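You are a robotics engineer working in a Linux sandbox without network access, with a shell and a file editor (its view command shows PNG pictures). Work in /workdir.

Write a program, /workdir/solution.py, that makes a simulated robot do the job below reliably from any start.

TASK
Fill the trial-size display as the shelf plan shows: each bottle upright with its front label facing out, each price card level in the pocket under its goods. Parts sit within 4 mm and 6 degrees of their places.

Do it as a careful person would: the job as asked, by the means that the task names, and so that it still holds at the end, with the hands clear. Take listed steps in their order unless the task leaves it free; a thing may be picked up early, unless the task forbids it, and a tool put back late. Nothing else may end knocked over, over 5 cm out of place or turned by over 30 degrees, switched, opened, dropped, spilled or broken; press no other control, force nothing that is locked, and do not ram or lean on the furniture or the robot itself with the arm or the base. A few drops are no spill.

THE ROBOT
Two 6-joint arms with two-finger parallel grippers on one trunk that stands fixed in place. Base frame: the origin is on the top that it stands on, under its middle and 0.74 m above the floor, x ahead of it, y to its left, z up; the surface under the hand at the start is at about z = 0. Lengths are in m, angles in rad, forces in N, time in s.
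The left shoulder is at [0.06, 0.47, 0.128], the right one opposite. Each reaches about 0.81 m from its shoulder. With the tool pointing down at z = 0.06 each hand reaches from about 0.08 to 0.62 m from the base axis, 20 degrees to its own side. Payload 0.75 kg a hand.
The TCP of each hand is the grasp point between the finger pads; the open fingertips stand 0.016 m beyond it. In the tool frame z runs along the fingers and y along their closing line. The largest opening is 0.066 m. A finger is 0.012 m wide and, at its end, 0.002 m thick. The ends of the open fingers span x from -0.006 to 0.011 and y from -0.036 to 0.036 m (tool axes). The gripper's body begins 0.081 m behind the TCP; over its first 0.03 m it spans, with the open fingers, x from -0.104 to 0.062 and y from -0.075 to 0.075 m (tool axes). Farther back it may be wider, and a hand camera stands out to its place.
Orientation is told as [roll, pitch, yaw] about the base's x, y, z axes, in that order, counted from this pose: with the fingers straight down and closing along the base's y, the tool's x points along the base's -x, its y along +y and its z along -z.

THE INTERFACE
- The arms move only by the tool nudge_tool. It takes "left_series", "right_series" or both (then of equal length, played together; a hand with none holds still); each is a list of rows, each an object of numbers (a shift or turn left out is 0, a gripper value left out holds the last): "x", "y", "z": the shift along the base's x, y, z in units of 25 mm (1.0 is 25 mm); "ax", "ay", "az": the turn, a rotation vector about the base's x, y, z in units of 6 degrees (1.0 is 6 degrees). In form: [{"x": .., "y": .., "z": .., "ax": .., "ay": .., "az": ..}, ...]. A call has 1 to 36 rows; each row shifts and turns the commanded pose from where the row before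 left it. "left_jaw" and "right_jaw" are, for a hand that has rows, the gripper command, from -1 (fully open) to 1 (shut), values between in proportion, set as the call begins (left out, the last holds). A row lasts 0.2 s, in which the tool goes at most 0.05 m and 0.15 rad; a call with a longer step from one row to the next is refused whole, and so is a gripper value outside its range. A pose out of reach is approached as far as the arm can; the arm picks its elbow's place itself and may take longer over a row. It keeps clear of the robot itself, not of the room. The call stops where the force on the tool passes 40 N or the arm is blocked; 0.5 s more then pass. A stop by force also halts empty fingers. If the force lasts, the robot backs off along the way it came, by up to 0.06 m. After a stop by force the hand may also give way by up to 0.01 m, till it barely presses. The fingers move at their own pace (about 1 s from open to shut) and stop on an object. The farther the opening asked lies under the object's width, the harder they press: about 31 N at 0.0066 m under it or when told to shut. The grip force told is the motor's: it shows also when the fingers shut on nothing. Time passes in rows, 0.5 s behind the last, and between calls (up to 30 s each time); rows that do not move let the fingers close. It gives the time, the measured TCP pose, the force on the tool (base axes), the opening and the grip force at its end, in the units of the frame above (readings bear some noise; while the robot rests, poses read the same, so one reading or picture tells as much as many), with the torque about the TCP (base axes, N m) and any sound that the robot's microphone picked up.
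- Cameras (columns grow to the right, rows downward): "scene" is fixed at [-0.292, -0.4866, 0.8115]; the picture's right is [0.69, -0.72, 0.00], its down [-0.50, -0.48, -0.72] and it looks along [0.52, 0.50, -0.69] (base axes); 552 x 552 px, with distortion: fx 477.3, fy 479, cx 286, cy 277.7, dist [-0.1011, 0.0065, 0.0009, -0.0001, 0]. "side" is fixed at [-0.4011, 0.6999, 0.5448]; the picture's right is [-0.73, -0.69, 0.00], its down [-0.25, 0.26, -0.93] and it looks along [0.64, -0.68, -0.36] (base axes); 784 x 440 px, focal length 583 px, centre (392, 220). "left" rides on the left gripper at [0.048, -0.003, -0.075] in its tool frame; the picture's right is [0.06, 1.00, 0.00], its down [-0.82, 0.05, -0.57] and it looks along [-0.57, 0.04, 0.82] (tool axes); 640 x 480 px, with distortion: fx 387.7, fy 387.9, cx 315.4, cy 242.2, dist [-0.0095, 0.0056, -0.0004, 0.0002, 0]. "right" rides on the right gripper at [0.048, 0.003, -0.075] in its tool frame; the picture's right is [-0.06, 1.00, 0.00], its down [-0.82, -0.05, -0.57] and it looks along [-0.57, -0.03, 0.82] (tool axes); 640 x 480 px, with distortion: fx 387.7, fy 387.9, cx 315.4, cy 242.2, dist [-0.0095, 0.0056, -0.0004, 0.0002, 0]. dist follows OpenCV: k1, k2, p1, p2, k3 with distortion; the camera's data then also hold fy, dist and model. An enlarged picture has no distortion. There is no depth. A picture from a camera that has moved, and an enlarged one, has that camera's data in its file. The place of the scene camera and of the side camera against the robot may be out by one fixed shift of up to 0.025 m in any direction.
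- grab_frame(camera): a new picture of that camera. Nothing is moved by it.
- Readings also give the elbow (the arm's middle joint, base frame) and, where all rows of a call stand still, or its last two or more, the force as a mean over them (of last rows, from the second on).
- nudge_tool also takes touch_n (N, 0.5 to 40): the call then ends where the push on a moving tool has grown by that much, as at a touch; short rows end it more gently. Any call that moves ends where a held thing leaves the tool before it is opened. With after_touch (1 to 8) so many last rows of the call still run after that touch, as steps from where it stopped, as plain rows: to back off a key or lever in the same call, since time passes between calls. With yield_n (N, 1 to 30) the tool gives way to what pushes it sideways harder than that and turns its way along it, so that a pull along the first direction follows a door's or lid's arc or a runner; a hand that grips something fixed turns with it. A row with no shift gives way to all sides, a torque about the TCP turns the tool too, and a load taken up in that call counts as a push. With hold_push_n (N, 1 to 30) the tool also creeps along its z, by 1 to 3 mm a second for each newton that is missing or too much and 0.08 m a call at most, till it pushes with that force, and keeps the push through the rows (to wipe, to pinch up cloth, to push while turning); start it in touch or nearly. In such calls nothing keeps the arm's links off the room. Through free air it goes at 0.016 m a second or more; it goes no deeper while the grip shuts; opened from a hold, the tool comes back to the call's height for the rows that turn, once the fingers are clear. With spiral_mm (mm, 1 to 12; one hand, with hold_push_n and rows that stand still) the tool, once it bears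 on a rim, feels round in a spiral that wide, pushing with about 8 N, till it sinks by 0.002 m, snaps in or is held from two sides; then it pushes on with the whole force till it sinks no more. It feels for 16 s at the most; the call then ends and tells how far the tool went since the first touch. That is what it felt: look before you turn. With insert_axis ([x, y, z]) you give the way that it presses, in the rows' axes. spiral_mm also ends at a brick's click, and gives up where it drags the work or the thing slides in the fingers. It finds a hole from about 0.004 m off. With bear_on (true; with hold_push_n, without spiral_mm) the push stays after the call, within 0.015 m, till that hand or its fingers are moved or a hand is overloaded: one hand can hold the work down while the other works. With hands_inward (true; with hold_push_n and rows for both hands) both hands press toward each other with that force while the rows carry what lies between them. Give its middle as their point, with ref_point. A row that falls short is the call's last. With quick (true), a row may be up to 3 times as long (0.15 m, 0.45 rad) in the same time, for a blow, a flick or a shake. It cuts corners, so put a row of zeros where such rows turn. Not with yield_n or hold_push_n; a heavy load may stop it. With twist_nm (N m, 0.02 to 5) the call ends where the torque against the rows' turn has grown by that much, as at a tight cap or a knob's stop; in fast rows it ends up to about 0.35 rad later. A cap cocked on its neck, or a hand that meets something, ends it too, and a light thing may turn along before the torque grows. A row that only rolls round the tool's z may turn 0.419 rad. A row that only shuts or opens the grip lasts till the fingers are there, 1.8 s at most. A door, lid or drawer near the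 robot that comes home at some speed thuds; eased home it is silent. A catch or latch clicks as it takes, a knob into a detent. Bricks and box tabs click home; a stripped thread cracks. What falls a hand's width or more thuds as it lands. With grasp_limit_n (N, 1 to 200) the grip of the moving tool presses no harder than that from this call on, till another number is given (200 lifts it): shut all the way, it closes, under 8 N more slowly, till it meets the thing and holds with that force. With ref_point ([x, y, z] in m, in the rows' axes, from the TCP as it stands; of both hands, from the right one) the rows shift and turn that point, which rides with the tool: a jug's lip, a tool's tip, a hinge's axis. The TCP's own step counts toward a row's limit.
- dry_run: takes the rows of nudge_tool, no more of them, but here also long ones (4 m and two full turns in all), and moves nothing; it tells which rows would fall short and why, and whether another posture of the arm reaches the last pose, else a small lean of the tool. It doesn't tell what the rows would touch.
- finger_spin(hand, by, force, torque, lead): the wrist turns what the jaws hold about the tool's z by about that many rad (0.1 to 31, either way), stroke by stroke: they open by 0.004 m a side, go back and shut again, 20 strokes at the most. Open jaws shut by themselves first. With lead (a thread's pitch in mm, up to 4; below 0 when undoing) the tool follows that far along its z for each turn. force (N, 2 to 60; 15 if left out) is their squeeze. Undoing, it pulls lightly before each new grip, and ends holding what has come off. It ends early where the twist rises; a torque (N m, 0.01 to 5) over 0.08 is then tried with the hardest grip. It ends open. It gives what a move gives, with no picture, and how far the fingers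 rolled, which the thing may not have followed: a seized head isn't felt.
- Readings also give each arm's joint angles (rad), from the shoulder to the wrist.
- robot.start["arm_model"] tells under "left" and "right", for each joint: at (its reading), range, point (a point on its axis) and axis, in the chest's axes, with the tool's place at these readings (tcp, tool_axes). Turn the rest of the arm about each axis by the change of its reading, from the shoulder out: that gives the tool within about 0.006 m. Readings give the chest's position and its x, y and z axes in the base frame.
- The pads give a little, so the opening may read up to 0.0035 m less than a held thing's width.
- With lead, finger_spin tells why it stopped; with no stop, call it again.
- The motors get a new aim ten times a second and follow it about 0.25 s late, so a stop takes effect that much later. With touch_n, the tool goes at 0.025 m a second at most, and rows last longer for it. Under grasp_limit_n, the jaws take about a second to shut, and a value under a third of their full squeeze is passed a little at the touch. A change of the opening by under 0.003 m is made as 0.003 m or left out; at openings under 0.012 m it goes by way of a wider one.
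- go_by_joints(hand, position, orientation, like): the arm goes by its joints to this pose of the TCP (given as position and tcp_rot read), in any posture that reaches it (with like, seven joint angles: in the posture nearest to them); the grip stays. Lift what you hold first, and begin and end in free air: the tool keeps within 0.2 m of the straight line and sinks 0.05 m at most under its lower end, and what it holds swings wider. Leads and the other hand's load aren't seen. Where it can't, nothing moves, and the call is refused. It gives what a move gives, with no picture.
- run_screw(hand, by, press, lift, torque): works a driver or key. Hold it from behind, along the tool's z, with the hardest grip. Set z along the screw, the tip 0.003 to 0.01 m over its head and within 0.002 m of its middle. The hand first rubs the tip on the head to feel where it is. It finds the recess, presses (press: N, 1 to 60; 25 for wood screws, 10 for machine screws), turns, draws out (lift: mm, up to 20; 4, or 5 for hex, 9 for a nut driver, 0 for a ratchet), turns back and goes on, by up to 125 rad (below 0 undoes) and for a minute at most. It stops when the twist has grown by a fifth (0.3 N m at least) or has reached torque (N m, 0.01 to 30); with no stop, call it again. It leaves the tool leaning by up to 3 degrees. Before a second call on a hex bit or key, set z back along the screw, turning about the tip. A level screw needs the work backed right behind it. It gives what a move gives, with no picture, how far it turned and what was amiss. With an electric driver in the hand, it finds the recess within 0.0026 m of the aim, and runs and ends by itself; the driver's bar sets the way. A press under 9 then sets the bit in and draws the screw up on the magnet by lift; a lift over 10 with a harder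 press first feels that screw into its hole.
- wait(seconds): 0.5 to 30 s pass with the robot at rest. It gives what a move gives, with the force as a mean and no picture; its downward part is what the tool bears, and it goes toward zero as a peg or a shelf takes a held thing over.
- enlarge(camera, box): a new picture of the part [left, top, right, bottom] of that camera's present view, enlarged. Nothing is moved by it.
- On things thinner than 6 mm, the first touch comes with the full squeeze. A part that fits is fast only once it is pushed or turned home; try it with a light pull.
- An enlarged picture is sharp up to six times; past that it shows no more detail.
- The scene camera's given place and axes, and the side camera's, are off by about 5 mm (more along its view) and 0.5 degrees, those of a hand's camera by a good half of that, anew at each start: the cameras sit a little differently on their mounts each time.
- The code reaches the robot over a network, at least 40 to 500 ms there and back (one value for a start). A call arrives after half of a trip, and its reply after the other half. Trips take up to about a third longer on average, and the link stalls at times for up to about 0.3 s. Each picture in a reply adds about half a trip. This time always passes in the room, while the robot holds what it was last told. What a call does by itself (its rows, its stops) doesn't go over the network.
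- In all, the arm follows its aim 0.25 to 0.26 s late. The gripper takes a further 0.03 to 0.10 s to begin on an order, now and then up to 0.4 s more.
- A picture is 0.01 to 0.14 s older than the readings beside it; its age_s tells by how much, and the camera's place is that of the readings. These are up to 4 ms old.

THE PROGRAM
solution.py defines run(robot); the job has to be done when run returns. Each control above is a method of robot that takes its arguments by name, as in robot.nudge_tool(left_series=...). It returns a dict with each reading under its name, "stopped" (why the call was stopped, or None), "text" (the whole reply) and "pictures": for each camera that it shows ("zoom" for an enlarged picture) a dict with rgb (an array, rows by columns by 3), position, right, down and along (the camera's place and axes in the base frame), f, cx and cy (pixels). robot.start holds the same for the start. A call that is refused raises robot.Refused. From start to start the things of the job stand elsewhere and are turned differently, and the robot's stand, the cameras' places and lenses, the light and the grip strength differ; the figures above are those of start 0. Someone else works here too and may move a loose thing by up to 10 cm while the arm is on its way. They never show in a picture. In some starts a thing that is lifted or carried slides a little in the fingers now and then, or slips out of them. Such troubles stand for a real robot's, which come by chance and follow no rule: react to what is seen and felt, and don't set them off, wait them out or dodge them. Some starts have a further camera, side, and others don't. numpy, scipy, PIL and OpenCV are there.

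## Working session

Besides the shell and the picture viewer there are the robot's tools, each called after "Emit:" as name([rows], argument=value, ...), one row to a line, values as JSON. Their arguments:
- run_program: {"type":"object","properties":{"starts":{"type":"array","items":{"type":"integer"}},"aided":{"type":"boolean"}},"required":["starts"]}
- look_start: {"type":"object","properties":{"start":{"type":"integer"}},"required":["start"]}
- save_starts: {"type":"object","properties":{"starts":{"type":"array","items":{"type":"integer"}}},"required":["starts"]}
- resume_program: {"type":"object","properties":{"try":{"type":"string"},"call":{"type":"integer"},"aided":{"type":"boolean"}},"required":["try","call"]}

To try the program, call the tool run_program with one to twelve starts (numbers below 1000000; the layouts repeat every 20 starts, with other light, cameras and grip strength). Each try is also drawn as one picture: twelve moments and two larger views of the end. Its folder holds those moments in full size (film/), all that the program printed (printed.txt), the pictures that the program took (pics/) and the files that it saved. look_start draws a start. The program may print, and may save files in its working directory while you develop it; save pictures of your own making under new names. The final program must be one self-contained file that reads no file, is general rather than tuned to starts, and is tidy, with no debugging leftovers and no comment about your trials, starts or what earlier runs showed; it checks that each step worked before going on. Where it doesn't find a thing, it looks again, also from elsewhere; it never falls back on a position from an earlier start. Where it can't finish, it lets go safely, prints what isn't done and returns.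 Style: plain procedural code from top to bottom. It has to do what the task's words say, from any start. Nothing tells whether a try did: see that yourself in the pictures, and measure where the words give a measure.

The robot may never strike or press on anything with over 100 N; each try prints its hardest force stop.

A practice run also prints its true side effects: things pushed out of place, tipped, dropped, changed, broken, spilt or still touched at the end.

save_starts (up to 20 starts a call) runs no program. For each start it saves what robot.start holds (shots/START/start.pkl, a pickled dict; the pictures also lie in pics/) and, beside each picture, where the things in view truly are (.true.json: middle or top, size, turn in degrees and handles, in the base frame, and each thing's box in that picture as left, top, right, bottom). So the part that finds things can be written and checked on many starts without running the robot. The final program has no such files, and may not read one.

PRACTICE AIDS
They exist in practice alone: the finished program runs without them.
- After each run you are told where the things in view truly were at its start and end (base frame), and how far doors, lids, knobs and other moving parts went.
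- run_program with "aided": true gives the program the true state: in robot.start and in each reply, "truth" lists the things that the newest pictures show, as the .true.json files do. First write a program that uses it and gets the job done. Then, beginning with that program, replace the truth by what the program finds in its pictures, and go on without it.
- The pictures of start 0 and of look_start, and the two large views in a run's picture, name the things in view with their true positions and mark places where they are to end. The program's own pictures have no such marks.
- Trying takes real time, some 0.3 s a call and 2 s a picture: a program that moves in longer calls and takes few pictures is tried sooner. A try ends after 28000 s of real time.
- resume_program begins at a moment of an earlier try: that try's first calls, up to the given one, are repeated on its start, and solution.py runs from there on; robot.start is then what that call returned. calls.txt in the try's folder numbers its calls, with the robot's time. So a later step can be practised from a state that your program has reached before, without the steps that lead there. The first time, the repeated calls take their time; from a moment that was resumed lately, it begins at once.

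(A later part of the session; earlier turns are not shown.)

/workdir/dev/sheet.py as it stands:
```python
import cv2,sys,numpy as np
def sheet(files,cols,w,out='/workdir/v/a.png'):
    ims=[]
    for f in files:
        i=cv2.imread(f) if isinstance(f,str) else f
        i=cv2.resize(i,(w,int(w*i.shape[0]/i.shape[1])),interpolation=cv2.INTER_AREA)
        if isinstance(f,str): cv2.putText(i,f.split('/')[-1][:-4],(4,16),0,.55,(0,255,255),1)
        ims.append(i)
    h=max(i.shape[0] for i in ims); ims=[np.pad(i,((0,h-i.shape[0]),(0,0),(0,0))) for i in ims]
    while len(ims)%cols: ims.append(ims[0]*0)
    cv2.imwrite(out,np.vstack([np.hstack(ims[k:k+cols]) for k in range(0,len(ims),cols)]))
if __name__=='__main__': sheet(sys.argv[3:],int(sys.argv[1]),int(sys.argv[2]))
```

View /workdir/v/a.png

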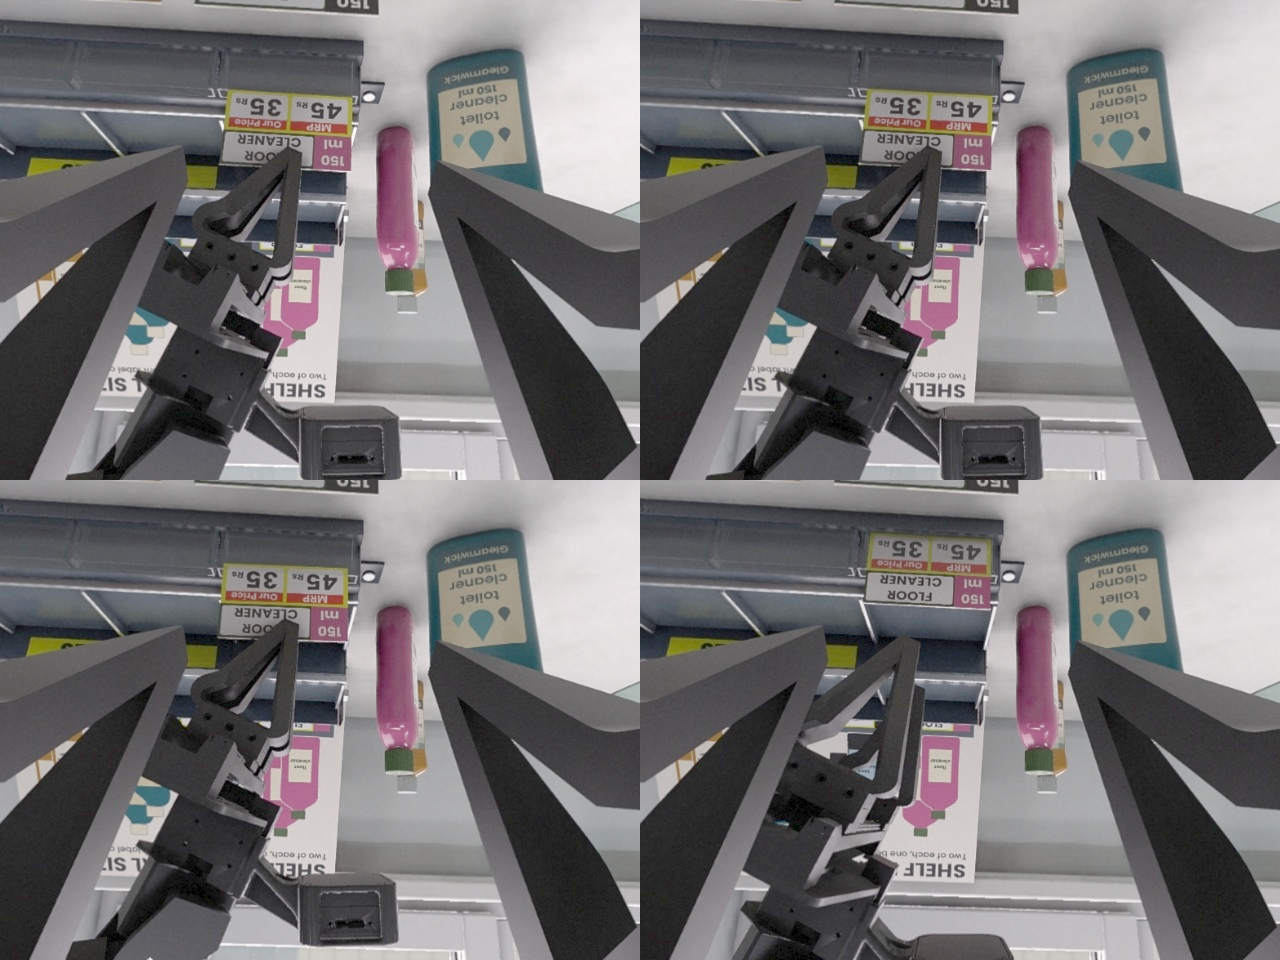

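```bash
cd /workdir; ls; ls tries 2>/dev/null | tail; cat dev/lg.sh dev/ed.py dev/lib.py dev/r3.py
```

```text
dev
mk.sh
pics
runs
shots
solution.py
src
start0
v
#!/bin/sh
# lg.sh run from to [width]
awk -v a=$2 -v b=$3 '$1>=a && $1<=b' /workdir/runs/$1/log.txt | grep -v "${SKIP:-settle\|  find\|fingers}" | sed 's/ sd \[[^]]*\]//; s/cleaner //; s/  */ /g; s/\[ /[/g; s/truetilt/tt/; s/ (the readings.*//; s/; the commanded.*//' | cut -c1-${4:-215}
def sub(f,a,b):
    f='/workdir/src/'+f; s=open(f).read(); assert s.count(a)>=1,(f,a); open(f,'w').write(s.replace(a,b,1))
def cut(f,a,b,new):
    "replace from a up to (not including) b; b None: to the end"
    f='/workdir/src/'+f; s=open(f).read(); i=s.index(a); j=len(s) if b is None else s.index(b,i+1); open(f,'w').write(s[:i]+new+s[j:])
import glob,pickle,sys
for _f in sorted(glob.glob('/workdir/src/?_*.py')): exec(compile(open(_f).read(),_f,'exec'))
np.set_printoptions(linewidth=200,suppress=True,precision=2)
from sheet import sheet
def kind_of(name): return [k for k in BOTTLES if k in name][0]
def truth_pose(t):
    return pose(np.array(t['centre'])-[0,0,t['size'][2]/2],about(2,(t['yaw']+90)*DEG))
def old_views(run):
    out=[]
    for d in pickle.load(open(run+'/log.pkl','rb')):
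        if 'im' in d:
            v=make_view(dict(list(d['pictures'].values())[0],rgb=cv2.imread(f"{run}/im{d['im']:03d}.png")[...,::-1])); v.d=d; v.n=d['im']; v.name=d['cam']; v.T0=v.T.copy(); out.append(v)
    return out
def draw(v,things,others=None,k=2,box=None,gamma=.7):
    im=cv2.resize((255*(v.rgb[...,::-1]/255.)**gamma).astype(np.uint8),None,fx=k,fy=k,interpolation=cv2.INTER_CUBIC); U=[]
    for t in things:
        e=edges_in_sight(t,v,things if others is None else others)
        if not len(e): continue
        f=candidates(v,e,.7*MM); ok=(f.clear*np.exp(-.5*(f.places/f.widths)**2)).max(1); U.append(f.pixels)
        for u,o in zip(f.pixels,ok): cv2.circle(im,tuple(int(a) for a in ((u+.5)*k-.5)*16),20,(0,255,0) if o>.4 else (0,0,255),-1,cv2.LINE_AA,4)
    if box and U:
        U=np.vstack(U)*k; c=(U.min(0)+U.max(0))/2; r=max((U.max(0)-U.min(0)).max()/2*1.15,60)
        im=cv2.getRectSubPix(im,(int(2*r),int(2*r)),tuple(map(float,c)))
    return im
PAL=np.array([(160,60,220),(0,140,230),(140,130,0),(0,0,0),(255,255,255),(0,255,255),(110,90,80),(0,160,0),(40,70,120),(0,0,220)],np.uint8)
def classes(v):
    m=colour_maps(v)[0].copy(); m[4]*=1.2; m[6]*=.8; m[8]*=.9; im=PAL[m.argmax(0)]; im[m.max(0)<.25]=(170,170,170); return im
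D=display_model()
def load(run,ns=None):
    V={}
    for d in pickle.load(open(f'/workdir/runs/{run}/log.pkl','rb')):
        if ns is not None and d['n'] not in ns: continue
        rgb=cv2.imread(f"/workdir/runs/{run}/im{d['n']:03d}.jpg")[...,::-1]; T=d['T']
        v=make_view(dict(rgb=rgb,f=d['focal'][0],fy=d['focal'][1],cx=d['centre'][0],cy=d['centre'][1],position=T[:3,3],right=T[:3,0],down=T[:3,1],along=T[:3,2]))
        v.arms={h:Record(name=h,fix=pose(),side=1 if h=="left" else -1,**a) for h,a in d['arms'].items()}
        for k in ('n','name','balls','covariance','q','truth','tag','display','time','call','parts'): setattr(v,k,d[k])
        if v.name in v.arms: mask_fingers(v,v.arms[v.name])
        else: v.free=np.unpackbits(d['free'])[:v.free.size].reshape(v.free.shape)
        V[v.n]=v
    return V
def rectify(v,T,u,w,k=8):
    "u: y range (left to right as seen from the front), w: z range, plane x=0 of T"
    ys=np.arange(u[0],u[1],np.sign(u[1]-u[0])/k); zs=np.arange(w[1],w[0],-1/k); P=np.stack(np.broadcast_arrays(0,ys[None],zs[:,None]),-1)*MM
    im=sample(v.rgb,project(v,apply(T,P.reshape(-1,3))).reshape(len(zs),len(ys),2))[...,::-1]; im=(255*(im/255.)**.7).astype(np.uint8).copy()
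    for i,y in enumerate(ys):
        if abs(y-round(y/5)*5)<.5/k: cv2.line(im,(i,0),(i,8),(0,0,255)); round(y)%10 or cv2.putText(im,str(round(y)),(i-10,20),0,.4,(0,0,255))
    for i,z in enumerate(zs):
        if abs(z-round(z/5)*5)<.5/k: cv2.line(im,(0,i),(8,i),(0,0,255)); cv2.putText(im,str(round(z)),(10,i+4),0,.4,(0,0,255))
    return im
def frame(v,y0): return v.display@pose((-.3534,-y0,0))
def true_of(v,name,y0,near=None):
    ts=[t for t in v.truth if name in t['name']]
    Ts=[frame(v,y0)@truth_pose(t) for t in ts]
    return min(Ts,key=lambda T:0 if near is None else length(T[:3,3]-near)) if Ts else None
def reg(v,others=()):
    d=Record(model=D,T=v.display); fit([d],[v],[(v,v.T,spread(3,3,.6,.6))],[3,2,1.3,.8,.5],list(others)); return d
MODELS={(s,k):(bottle_model if s=='bottle' else card_model)(BOTTLES[k]) for s in ('bottle','card') for k in BOTTLES}
def world_at(run,n=None,time=None):
    L=pickle.load(open(f'/workdir/runs/{run}/log.pkl','rb'))
    d=[d for d in L if (d['n']==n if n else d['time']<=time)][-1]
    w=Record(display=Record(model=D,T=d['display']),places=[],d=d)
    w.parts=[Record(name=k+' '+s,sort=s,kind=k,T=T,model=MODELS[s,k],failures=0) for s,k,T in d['parts']]
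    w.fixtures=[w.display]
    if len(d['fixtures'])==3:
        w.board,w.rail=Record(model=board_model(),T=d['fixtures'][1]),Record(model=rail_model(),T=d['fixtures'][2]); w.fixtures+=[w.board,w.rail]
    w.no_go=[Record(T=d['display'],model=Record(boxes=np.array(NO_GO)*MM))]
    w.arms=[Record(name=h,side=1 if h=='left' else -1,fix=pose(),sightings=[],**a) for h,a in d['arms'].items()]
    for a in w.arms:
        if a.held:
            t=true_tool(a,a.q); a.held=min([p for p in w.parts if p.name==a.held],key=lambda p:length(p.T[:2,3]-t[:2,3])); a.grip=inverse(t)@a.held.T
    for kind,y in zip(['floor cleaner','disinfectant','toilet cleaner','bathroom cleaner'],(135,45,-45,-135)):
        for row,(sort,x,z) in enumerate(ROWS): w.places.append(Record(sort=sort,kind=kind,row=row,T=w.display.T@pose(np.array([x,y,z])*MM),part=None,tries=0))
    ys=[T[1,3] for s,k,T in [d for d in L if len(d['parts'])>=8][0]['parts']]; w.span=min(ys),max(ys)
    w.cameras={n:Record(arm=None) for n in ('left','right','scene','side')}
    return w
from lib import *
import time
for t in (266,3463):
    w=world_at('013_start5',time=t)
    p=[p for p in w.parts if p.T[2,2]<.5][0]; print(p.T[:3,3],p.T[:3,2], apply(p.T,np.array([[0,0,.128]])))
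    for a in w.arms:
        tools=p.T@p.model.grasps; q=readings_for(a,tools)
        ok=(abs(tools[:,2,1])<.15)&(tools[:,2,2]<-.45)
        balls=arm_balls(a,q[ok],.046); balls[:,10:,3]+=6*MM; balls[:,:4,3]-=4*MM
        room=np.array([room_around(balls[:,[k]],obstacles(w,p),ROBOT_BALLS) for k in range(balls.shape[1])]).T
        for T,pl,r,qq in list(zip(tools[ok],play(q[ok]),room,q[ok]))[:12 if a.name=='left' else 0]: print(a.name,'%.2f'%pl,qq,T[:3,2],T[:3,0],'%.1f'%(r.min()*1e3),r.argmin())
```

```bash
cd /workdir; for r in 013_start1 013_start5; do echo $r; grep -E "(held|locate).* card " runs/$r/log.txt | sed 's/ sd \[[^]]*\]//; s/cleaner //; s/  */ /g; s/\[ /[/g; s/truetilt/tt/; s/ moved \[[^]]*\]//; s/ front 0.0//; s/ card//' | cut -c1-170 | awk 'NR%2==1' | head -44; done
```

```text
013_start1
163 locate floor im13-14 score 0.75 q 0.64 col 0.21 at [194.8 -70. 3.8] 0 tilt 2 | err [0.4 0.7 -0.7] yaw 0 tt 2 ri43/46 sc133/222
216 held1 floor im17-19 score 1.04 q 0.78 col 0.52 at [271.4 108.1 57.2] -0 tilt 2 | err [-0.9 0.2 -0.3] yaw -0 tt 1 ri7/14 sc206/259 le241/304
248 held1 floor im23-25 score 1.07 q 0.80 col 0.53 at [271.2 112. 38.5] -0 tilt 1 | err [-0.3 0.2 -0. ] yaw -0 tt 1 ri11/15 sc177/222 le255/306
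281 held1 floor im29-31 score 1.06 q 0.80 col 0.53 at [270.4 111.9 38.7] 0 tilt 0 | err [-0.1 0.2 0.2] yaw 0 tt 0 ri11/16 sc172/218 le254/306
309 held1 floor im35-37 score 1.03 q 0.76 col 0.52 at [271.4 108.9 33.5] 0 tilt 1 | err [0.1 -0.2 -0. ] yaw 0 tt 1 ri11/14 sc160/220 le248/306
352 locate disinfectant im41-42 score 0.80 q 0.69 col 0.24 at [195.7 113.3 3.9] 0 tilt 3 | err [1.1 -0.2 -0.6] yaw 0 tt 2 ri34/46 sc134/192
399 held1 disinfectant im45-47 score 0.95 q 0.81 col 0.27 at [271.3 22.5 62.4] 1 tilt 2 | err [-1.1 -0. -0.1] yaw 0 tt 2 ri10/16 sc213/266 le259/304
416 held1 disinfectant im51-53 score 0.90 q 0.77 col 0.27 at [271. 21.4 34.3] 0 tilt 1 | err [-0.8 -0.2 0.8] yaw 0 tt 0 ri11/16 sc180/253 le254/304
456 locate toilet im57-58 score 0.60 q 0.63 col -0.05 at [195.1 -161.8 3.7] 0 tilt 2 | err [0.5 0.8 -0.8] yaw 0 tt 2 ri46/50 sc111/192
493 held1 toilet im61-63 score 0.81 q 0.74 col 0.14 at [190.4 -158.9 55.5] -0 tilt 0 | err [-0.3 0.5 0. ] yaw 1 tt 0 ri9/16 sc146/228 le253/301
509 held1 toilet im67-69 score 0.85 q 0.77 col 0.15 at [189.8 -161. 27.2] 0 tilt 0 | err [0.1 0.4 -0.3] yaw 0 tt 0 ri13/18 sc157/222 le254/302
528 held1 toilet im73-75 score 0.81 q 0.74 col 0.14 at [190.2 -160.4 28.4] 0 tilt 0 | err [-0.6 1. -0.1] yaw 0 tt 0 ri13/18 sc157/221 le236/301
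546 held1 toilet im79-81 score 0.86 q 0.78 col 0.15 at [189. -163.5 27.1] 0 tilt 0 | err [-0.6 1.1 -0.4] yaw 0 tt 0 ri12/18 sc158/221 le258/301
577 held1 toilet im85-87 score 0.83 q 0.75 col 0.15 at [188.8 -162.7 28.4] 0 tilt 0 | err [-0.8 1.9 -0.1] yaw 0 tt 1 ri10/16 sc156/220 le244/301
596 held1 toilet im91-93 score 0.85 q 0.78 col 0.15 at [188.9 -162.1 27.6] 0 tilt 0 | err [-0.9 1.4 0.1] yaw 0 tt 0 ri11/16 sc158/220 le257/302
610 held1 toilet im97-99 score 0.85 q 0.75 col 0.20 at [190.6 -160.7 28.2] -0 tilt 0 | err [-0.1 0.7 -0.3] yaw -0 tt 0 ri11/18 sc162/222 le239/302
647 held1 toilet im103-105 score 0.85 q 0.78 col 0.14 at [189.2 -161.1 38.8] 0 tilt 0 | err [-0.4 1.4 0.3] yaw 0 tt 0 ri12/16 sc162/222 le253/303
664 held1 toilet im109-111 score 0.85 q 0.77 col 0.15 at [188.7 -162.5 39.1] 0 tilt 0 | err [-1. 1. 0.6] yaw 0 tt 0 ri12/16 sc160/223 le254/304
699 held1 toilet im115-117 score 0.81 q 0.73 col 0.16 at [191.5 -161.5 55.7] 0 tilt 1 | err [-0.3 1.6 0.2] yaw 0 tt 1 ri9/16 sc134/216 le255/303
715 held1 toilet im121-123 score 0.87 q 0.77 col 0.19 at [189.2 -161.5 27.4] 0 tilt 0 | err [-0.5 1. -0.1] yaw 0 tt 0 ri11/16 sc156/222 le259/303
742 held1 toilet im127-129 score 0.87 q 0.78 col 0.19 at [189.3 -162.8 27.4] -0 tilt 0 | err [-0.4 0.9 -0.1] yaw 1 tt 0 ri11/16 sc157/223 le258/301
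756 held1 toilet im133-135 score 0.84 q 0.78 col 0.12 at [190. -160.8 27.9] 0 tilt 0 | err [-0.8 0.7 0.4] yaw -0 tt 0 ri11/16 sc155/221 le259/301
802 locate toilet im136-140 score 0.12 q 0.29 col -0.33 at [188.2 -158.3 27.9] 0 tilt 3 | err [-37.4 -2. 51.4] yaw 1 tt 96 sc58/323 ri105/301 le8/52 si10/52 ri122/323
843 locate toilet im136-142 score 0.10 q 0.27 col -0.33 at [192.7 -161.8 26.5] 2 tilt 2 | err [-34.7 -5.7 50. ] yaw 2 tt 96 sc63/323 ri78/273 le8/52 si14/52 ri119/323 le7
887 locate toilet im146-149 score 0.11 q 0.21 col -0.21 at [188. -157.1 21. ] 0 tilt 3 | err [-39.7 -1.1 44.5] yaw 1 tt 96 sc60/269 ri23/53 le9/52 si0/52
931 locate toilet im146-151 score 0.11 q 0.25 col -0.27 at [189.2 -153.9 25.1] 1 tilt 5 | err [-39.4 2.4 48.5] yaw 1 tt 96 sc68/323 ri21/52 le9/52 si0/52 ri126/323 le58/3
1004 locate toilet im154-155 score 0.19 q 0.30 col -0.23 at [192.7 -156.3 22.5] 0 tilt 3 | err [-34.9 -1. 45.9] yaw 1 tt 96 ri30/50 sc85/323
1020 locate toilet im156-160 score 0.11 q 0.24 col -0.26 at [191.6 -149.8 13.2] 2 tilt 6 | err [-37.5 6.4 36.6] yaw 3 tt 96 sc67/270 ri20/52 le11/52 si0/52 ri61/246
1055 locate toilet im156-162 score 0.12 q 0.24 col -0.24 at [190. -152.5 12.9] -0 tilt 4 | err [-38.3 3.7 36.3] yaw 1 tt 96 sc53/240 ri23/52 le12/52 si0/52 ri70/240 le39/
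1099 locate toilet im166-169 score 0.13 q 0.25 col -0.24 at [190.4 -156.3 19.7] -0 tilt 5 | err [-38.4 -0. 43.2] yaw 1 tt 96 sc58/264 ri76/210 le9/52 si0/52
1134 locate toilet im166-171 score 0.12 q 0.28 col -0.30 at [189.3 -147.1 28.9] 3 tilt 4 | err [-39. 8.7 52.3] yaw 4 tt 96 sc70/323 ri97/317 le16/52 si0/52 ri112/323 le89
1205 locate toilet im174-175 score 0.36 q 0.18 col 0.36 at [270.1 132.1 35.8] 5 tilt 46 | err [43.4 270.2 51.5] yaw 6 tt 96 ri57/315 sc0/0
1232 locate toilet im176-180 score 0.12 q 0.28 col -0.32 at [190.3 -148.3 28.6] 4 tilt 5 | err [-38.3 7.2 52. ] yaw 5 tt 96 sc65/323 ri95/304 le17/52 si0/52 ri121/323
1277 locate toilet im176-182 score 0.13 q 0.27 col -0.28 at [189.2 -149.8 28.3] 0 tilt 6 | err [-40.2 6.6 51.7] yaw 1 tt 96 sc70/323 ri23/52 le8/52 si0/52 ri115/323 le78/
1321 locate toilet im186-189 score 0.12 q 0.22 col -0.20 at [187.9 -156. 21.2] 0 tilt 2 | err [-39.7 0.2 44.7] yaw 1 tt 96 sc63/283 ri30/80 le9/52 si0/52
1366 locate toilet im186-191 score 0.14 q 0.25 col -0.23 at [191.8 -157.8 12.2] 1 tilt 6 | err [-37.3 -1.8 35.5] yaw 1 tt 96 sc53/246 ri23/52 le10/52 si0/52 ri77/243 le60
1421 locate toilet im194-195 score 0.19 q 0.30 col -0.20 at [193.1 -156.5 22. ] 0 tilt 4 | err [-34.9 -0.9 45.5] yaw 1 tt 96 ri30/50 sc82/323
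1438 locate toilet im196-200 score 0.13 q 0.26 col -0.27 at [189. -159.7 22. ] 0 tilt 3 | err [-36.6 -3.6 45.5] yaw 1 tt 96 sc58/273 ri85/258 le6/52 si13/52 ri74/269
1483 locate toilet im196-202 score 0.11 q 0.22 col -0.22 at [188.5 -152.5 11.2] -3 tilt 8 | err [-40.4 1.5 34.5] yaw -2 tt 96 sc64/267 ri16/52 le2/52 si0/52 ri43/266 le76
1526 locate toilet im206-209 score 0.11 q 0.23 col -0.23 at [190. -156.7 20. ] -0 tilt 5 | err [-38.7 -0.6 43.4] yaw 1 tt 96 sc56/268 ri62/179 le9/52 si0/52
1571 locate toilet im206-211 score 0.14 q 0.30 col -0.33 at [189.8 -146.2 27.8] 4 tilt 5 | err [-38.8 9.1 51.2] yaw 5 tt 96 sc75/323 ri100/311 le16/52 si0/52 ri117/288 le
1631 locate bathroom im214-215 score 0.73 q 0.64 col 0.18 at [194.5 21.6 3.9] 0 tilt 2 | err [0.5 0.3 -0.6] yaw 0 tt 2 ri46/50 sc126/209
1686 held1 bathroom im218-220 score 0.83 q 0.74 col 0.20 at [189.9 25.6 57.8] -0 tilt 1 | err [-0.5 0.7 -0.7] yaw -0 tt 1 ri12/16 sc147/231 le253/304
1703 held1 bathroom im224-226 score 0.89 q 0.76 col 0.26 at [188.4 22.6 28.9] 0 tilt 0 | err [0.1 -0. -0.6] yaw -0 tt 0 ri10/18 sc157/225 le253/305
013_start5
290 locate disinfectant im20-22 score 0.60 q 0.55 col 0.10 at [204.6 272.7 4.7] 0 tilt 2 | err [-0.7 0. 0.2] yaw 0 tt 2 le34/50 sc141/181 si73/213
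337 held1 disinfectant im26-28 score 1.03 q 0.78 col 0.50 at [284.9 175.3 65. ] 0 tilt 3 | err [-0.1 -0.1 0.5] yaw -0 tt 3 le15/18 ri270/304 si56/106
352 held1 disinfectant im32-34 score 0.89 q 0.67 col 0.42 at [283.7 180.4 33.4] 0 tilt 0 | err [-0.4 -0.2 -0.1] yaw 0 tt 1 le15/18 ri268/304 si99/236
387 locate toilet im38-40 score 0.91 q 0.72 col 0.39 at [206.9 -3.8 3.6] 0 tilt 1 | err [0.4 0.1 -0.9] yaw -0 tt 2 ri39/46 sc66/124 si190/234
432 held1 toilet im44-47 score 1.01 q 0.78 col 0.45 at [285.9 91.9 62.5] 0 tilt 0 | err [-0.7 0.3 -0. ] yaw -0 tt 0 ri13/16 sc127/184 le219/267 si254/307
464 held1 toilet im52-55 score 1.05 q 0.78 col 0.55 at [286.7 90.6 40.2] 0 tilt 1 | err [-0.1 0.1 -0.3] yaw 0 tt 0 ri9/14 sc95/145 le242/305 si257/303
486 held1 toilet im60-63 score 1.07 q 0.79 col 0.56 at [287. 90.5 40.4] 1 tilt 1 | err [0.1 -0.2 -0.1] yaw 0 tt 0 ri10/14 sc101/151 le242/305 si260/303
509 held1 toilet im68-71 score 1.04 q 0.79 col 0.50 at [286.8 89.5 40.1] 0 tilt 1 | err [0. -0.1 -0.4] yaw -0 tt 0 ri9/14 sc105/150 le243/305 si256/302
539 held1 toilet im76-79 score 1.01 q 0.77 col 0.49 at [284.5 88.3 33.9] 0 tilt 0 | err [-0.1 -0.3 0.4] yaw 0 tt 0 ri11/14 sc106/162 le237/305 si253/303
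579 locate bathroom im84-86 score 0.78 q 0.63 col 0.29 at [206.5 180.5 2.9] 0 tilt 2 | err [0.4 0.3 -1.6] yaw -0 tt 2 le33/52 sc121/151 si101/192
614 held1 bathroom im90-93 score 0.96 q 0.75 col 0.42 at [201.9 179.3 55.5] 1 tilt 1 | err [-0.2 -0.6 -0. ] yaw 0 tt 1 le13/18 sc121/159 ri226/302 si68/86
623 held1 bathroom im98-101 score 0.96 q 0.83 col 0.26 at [201. 180.6 26.9] 1 tilt 0 | err [0. -0.6 0.4] yaw -1 tt 0 le13/18 sc105/133 ri258/295 si154/183
664 locate bathroom im106-109 score 0.18 q 0.08 col 0.19 at [287.5 -84.2 14.7] 18 tilt 55 | err [110.9 -282.1 27.5] yaw 18 tt 96 sc28/323 ri0/12 le0/0 si0/0
699 locate bathroom im106-111 score 0.23 q 0.26 col -0.06 at [206.2 73.5 -2.5] -12 tilt 44 | err [29.9 -86.4 13.8] yaw -13 tt 96 sc40/134 ri0/0 le4/48 si34/110 le0/6 ri3/
780 locate bathroom im114-116 score 0.15 q 0.32 col -0.35 at [202.8 176.3 2.7] -1 tilt 9 | err [29.5 -3.9 25.9] yaw -1 tt 96 le22/46 sc64/165 si51/208
800 locate bathroom im117-121 score 0.20 q 0.34 col -0.27 at [201.3 178. -1.7] -0 tilt 7 | err [27.1 0.8 21.6] yaw -1 tt 96 sc67/184 ri25/52 le11/52 si46/184 le74/184
838 locate bathroom im117-123 score 0.25 q 0.24 col 0.01 at [203.6 207. -7.1] -6 tilt 28 | err [29.1 41.5 13.3] yaw -7 tt 96 sc51/127 ri0/0 le21/52 si28/87 le23/144 ri21/
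890 locate bathroom im128-131 score 0.11 q 0.29 col -0.36 at [198.6 182. 2.8] -1 tilt 5 | err [25.4 4.4 26.2] yaw -2 tt 96 sc77/235 ri21/52 le14/56 si57/235
916 locate bathroom im128-133 score 0.20 q 0.22 col -0.04 at [201.5 181.5 -9.4] -4 tilt 33 | err [28.3 18.3 9.9] yaw -4 tt 96 sc41/106 ri0/0 le12/38 si27/110 le17/140 ri1
975 locate bathroom im136-138 score 0.14 q 0.31 col -0.34 at [203.8 176.8 0.4] -1 tilt 8 | err [31.4 -3.5 23.7] yaw -1 tt 96 le22/46 sc59/173 si50/206
995 locate bathroom im139-143 score 0.14 q 0.27 col -0.26 at [195.3 180. 2. ] 2 tilt 1 | err [24.4 2.7 25.5] yaw 1 tt 96 sc77/262 ri25/52 le55/262 si52/262 le83/251
1033 locate bathroom im139-145 score 0.24 q 0.24 col -0.00 at [201.5 212.3 -5.6] -6 tilt 32 | err [28.2 48.5 14. ] yaw -6 tt 96 sc55/137 ri0/0 le20/52 si28/108 le21/115 r
1088 locate bathroom im150-153 score 0.13 q 0.28 col -0.31 at [197.6 179.5 3.2] 0 tilt 5 | err [24.9 1. 26.6] yaw 0 tt 96 sc81/263 ri24/52 le13/52 si62/263
1115 locate bathroom im150-155 score 0.15 q 0.29 col -0.28 at [198.8 177.6 -0.1] 1 tilt 5 | err [25.6 0.3 23.3] yaw 1 tt 96 sc79/258 ri24/52 le11/52 si48/258 le81/258 ri8
1181 locate bathroom im158-160 score 0.13 q 0.31 col -0.35 at [206.1 175.9 -0.4] -0 tilt 9 | err [32.4 -4.1 22.8] yaw -1 tt 96 le26/48 sc70/195 si43/204
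1201 locate bathroom im161-165 score 0.23 q 0.27 col -0.09 at [204.2 215.4 -11. ] -7 tilt 37 | err [30.9 53.6 7.2] yaw -7 tt 96 sc41/106 ri0/0 le20/50 si30/99 le17/142
1247 locate bathroom im161-167 score 0.20 q 0.21 col -0.02 at [203.1 219.3 -12.2] -4 tilt 26 | err [29.9 53.1 8.7] yaw -4 tt 96 sc42/108 ri0/0 le20/52 si25/92 le17/144 ri
1301 locate bathroom im172-175 score 0.12 q 0.30 col -0.36 at [198.6 181.5 3.1] -2 tilt 6 | err [25.2 3.7 26.5] yaw -2 tt 96 sc80/237 ri23/52 le13/52 si58/237
1327 locate bathroom im172-177 score 0.10 q 0.25 col -0.31 at [197.3 174.9 4.3] 0 tilt 8 | err [24.5 -5. 27.6] yaw 0 tt 96 sc94/297 ri23/52 le10/52 si57/297 le74/297 ri65
1386 locate bathroom im180-182 score 0.12 q 0.28 col -0.33 at [205.1 185.6 0.6] -0 tilt 7 | err [31.9 6.3 23.9] yaw -1 tt 96 le26/52 sc55/176 si43/207
1405 locate bathroom im183-187 score 0.14 q 0.30 col -0.32 at [199.2 176.7 1.9] -0 tilt 8 | err [25.7 -2.6 25.1] yaw -1 tt 96 sc76/234 ri24/52 le11/52 si58/234 le72/234
1448 locate bathroom im183-189 score 0.25 q 0.39 col -0.27 at [200.4 172.3 -0.7] 0 tilt 6 | err [26.5 -4.7 22.6] yaw -0 tt 96 sc68/189 ri25/52 le11/52 si34/189 le90/189 r
1620 locate floor im214-217 score 0.09 q 0.22 col -0.26 at [199. 85.7 3.3] 0 tilt 3 | err [-7.8 -2.7 -1.2] yaw 0 tt 2 sc65/223 ri18/52 le14/52 si24/223
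1647 locate floor im214-219 score 0.55 q 0.45 col 0.19 at [205.5 88.2 4.6] 1 tilt 2 | err [-0.9 0.1 0.1] yaw 0 tt 2 sc58/250 ri12/52 le5/52 si24/232 le174/227 ri201/232
1705 locate floor im222-224 score 0.31 q 0.39 col -0.16 at [206.8 88.7 3.1] 0 tilt 2 | err [0.3 0.3 -1.5] yaw 0 tt 2 le47/52 sc82/111 si13/192
1725 locate floor im225-229 score 0.35 q 0.34 col 0.02 at [199.7 87.6 8.2] 1 tilt 5 | err [-8. -0.6 3.7] yaw 0 tt 2 sc61/228 ri18/52 le13/52 si23/228 le156/228
1764 locate floor im225-231 score 0.63 q 0.49 col 0.28 at [202.7 88.4 6.3] 0 tilt 3 | err [-4. 0.2 1.8] yaw 0 tt 2 sc40/231 ri16/52 le11/52 si18/226 le165/226 ri176/205 l
1821 locate floor im236-239 score 0.10 q 0.23 col -0.27 at [199.2 85.6 5.6] 1 tilt 4 | err [-8.1 -2.9 1. ] yaw 0 tt 2 sc68/269 ri19/52 le13/52 si50/269
1850 locate floor im236-241 score 0.54 q 0.45 col 0.20 at [205.6 87.9 4.9] 0 tilt 3 | err [-1.1 -0. 0.4] yaw -0 tt 2 sc57/243 ri11/52 le4/52 si19/232 le178/232 ri197/232
1930 locate floor im244-246 score 0.33 q 0.39 col -0.14 at [206.7 87.8 3. ] 0 tilt 2 | err [0.2 0. -1.5] yaw -0 tt 2 le47/52 sc88/120 si14/199
1949 locate floor im247-251 score 0.31 q 0.34 col -0.06 at [200.1 88.9 7.8] 0 tilt 5 | err [-7.6 0.9 3.2] yaw 0 tt 2 sc60/234 ri18/52 le13/52 si25/234 le151/216
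1989 locate floor im247-253 score 0.64 q 0.51 col 0.25 at [205.9 88. 4.3] 0 tilt 2 | err [-0.6 -0. -0.3] yaw -0 tt 2 sc56/238 ri7/52 le5/52 si25/232 le167/213 ri201/232 l
2051 locate floor im258-261 score 0.10 q 0.23 col -0.26 at [200.3 85.6 3.5] 0 tilt 4 | err [-7.2 -2.8 -1.1] yaw -0 tt 2 sc64/192 ri16/52 le14/52 si18/192
2082 locate floor im258-263 score 0.55 q 0.44 col 0.21 at [205.1 87.3 5.2] -0 tilt 3 | err [-1.7 -0.5 0.7] yaw -1 tt 2 sc58/250 ri12/52 le9/52 si17/232 le170/232 ri199/23
```

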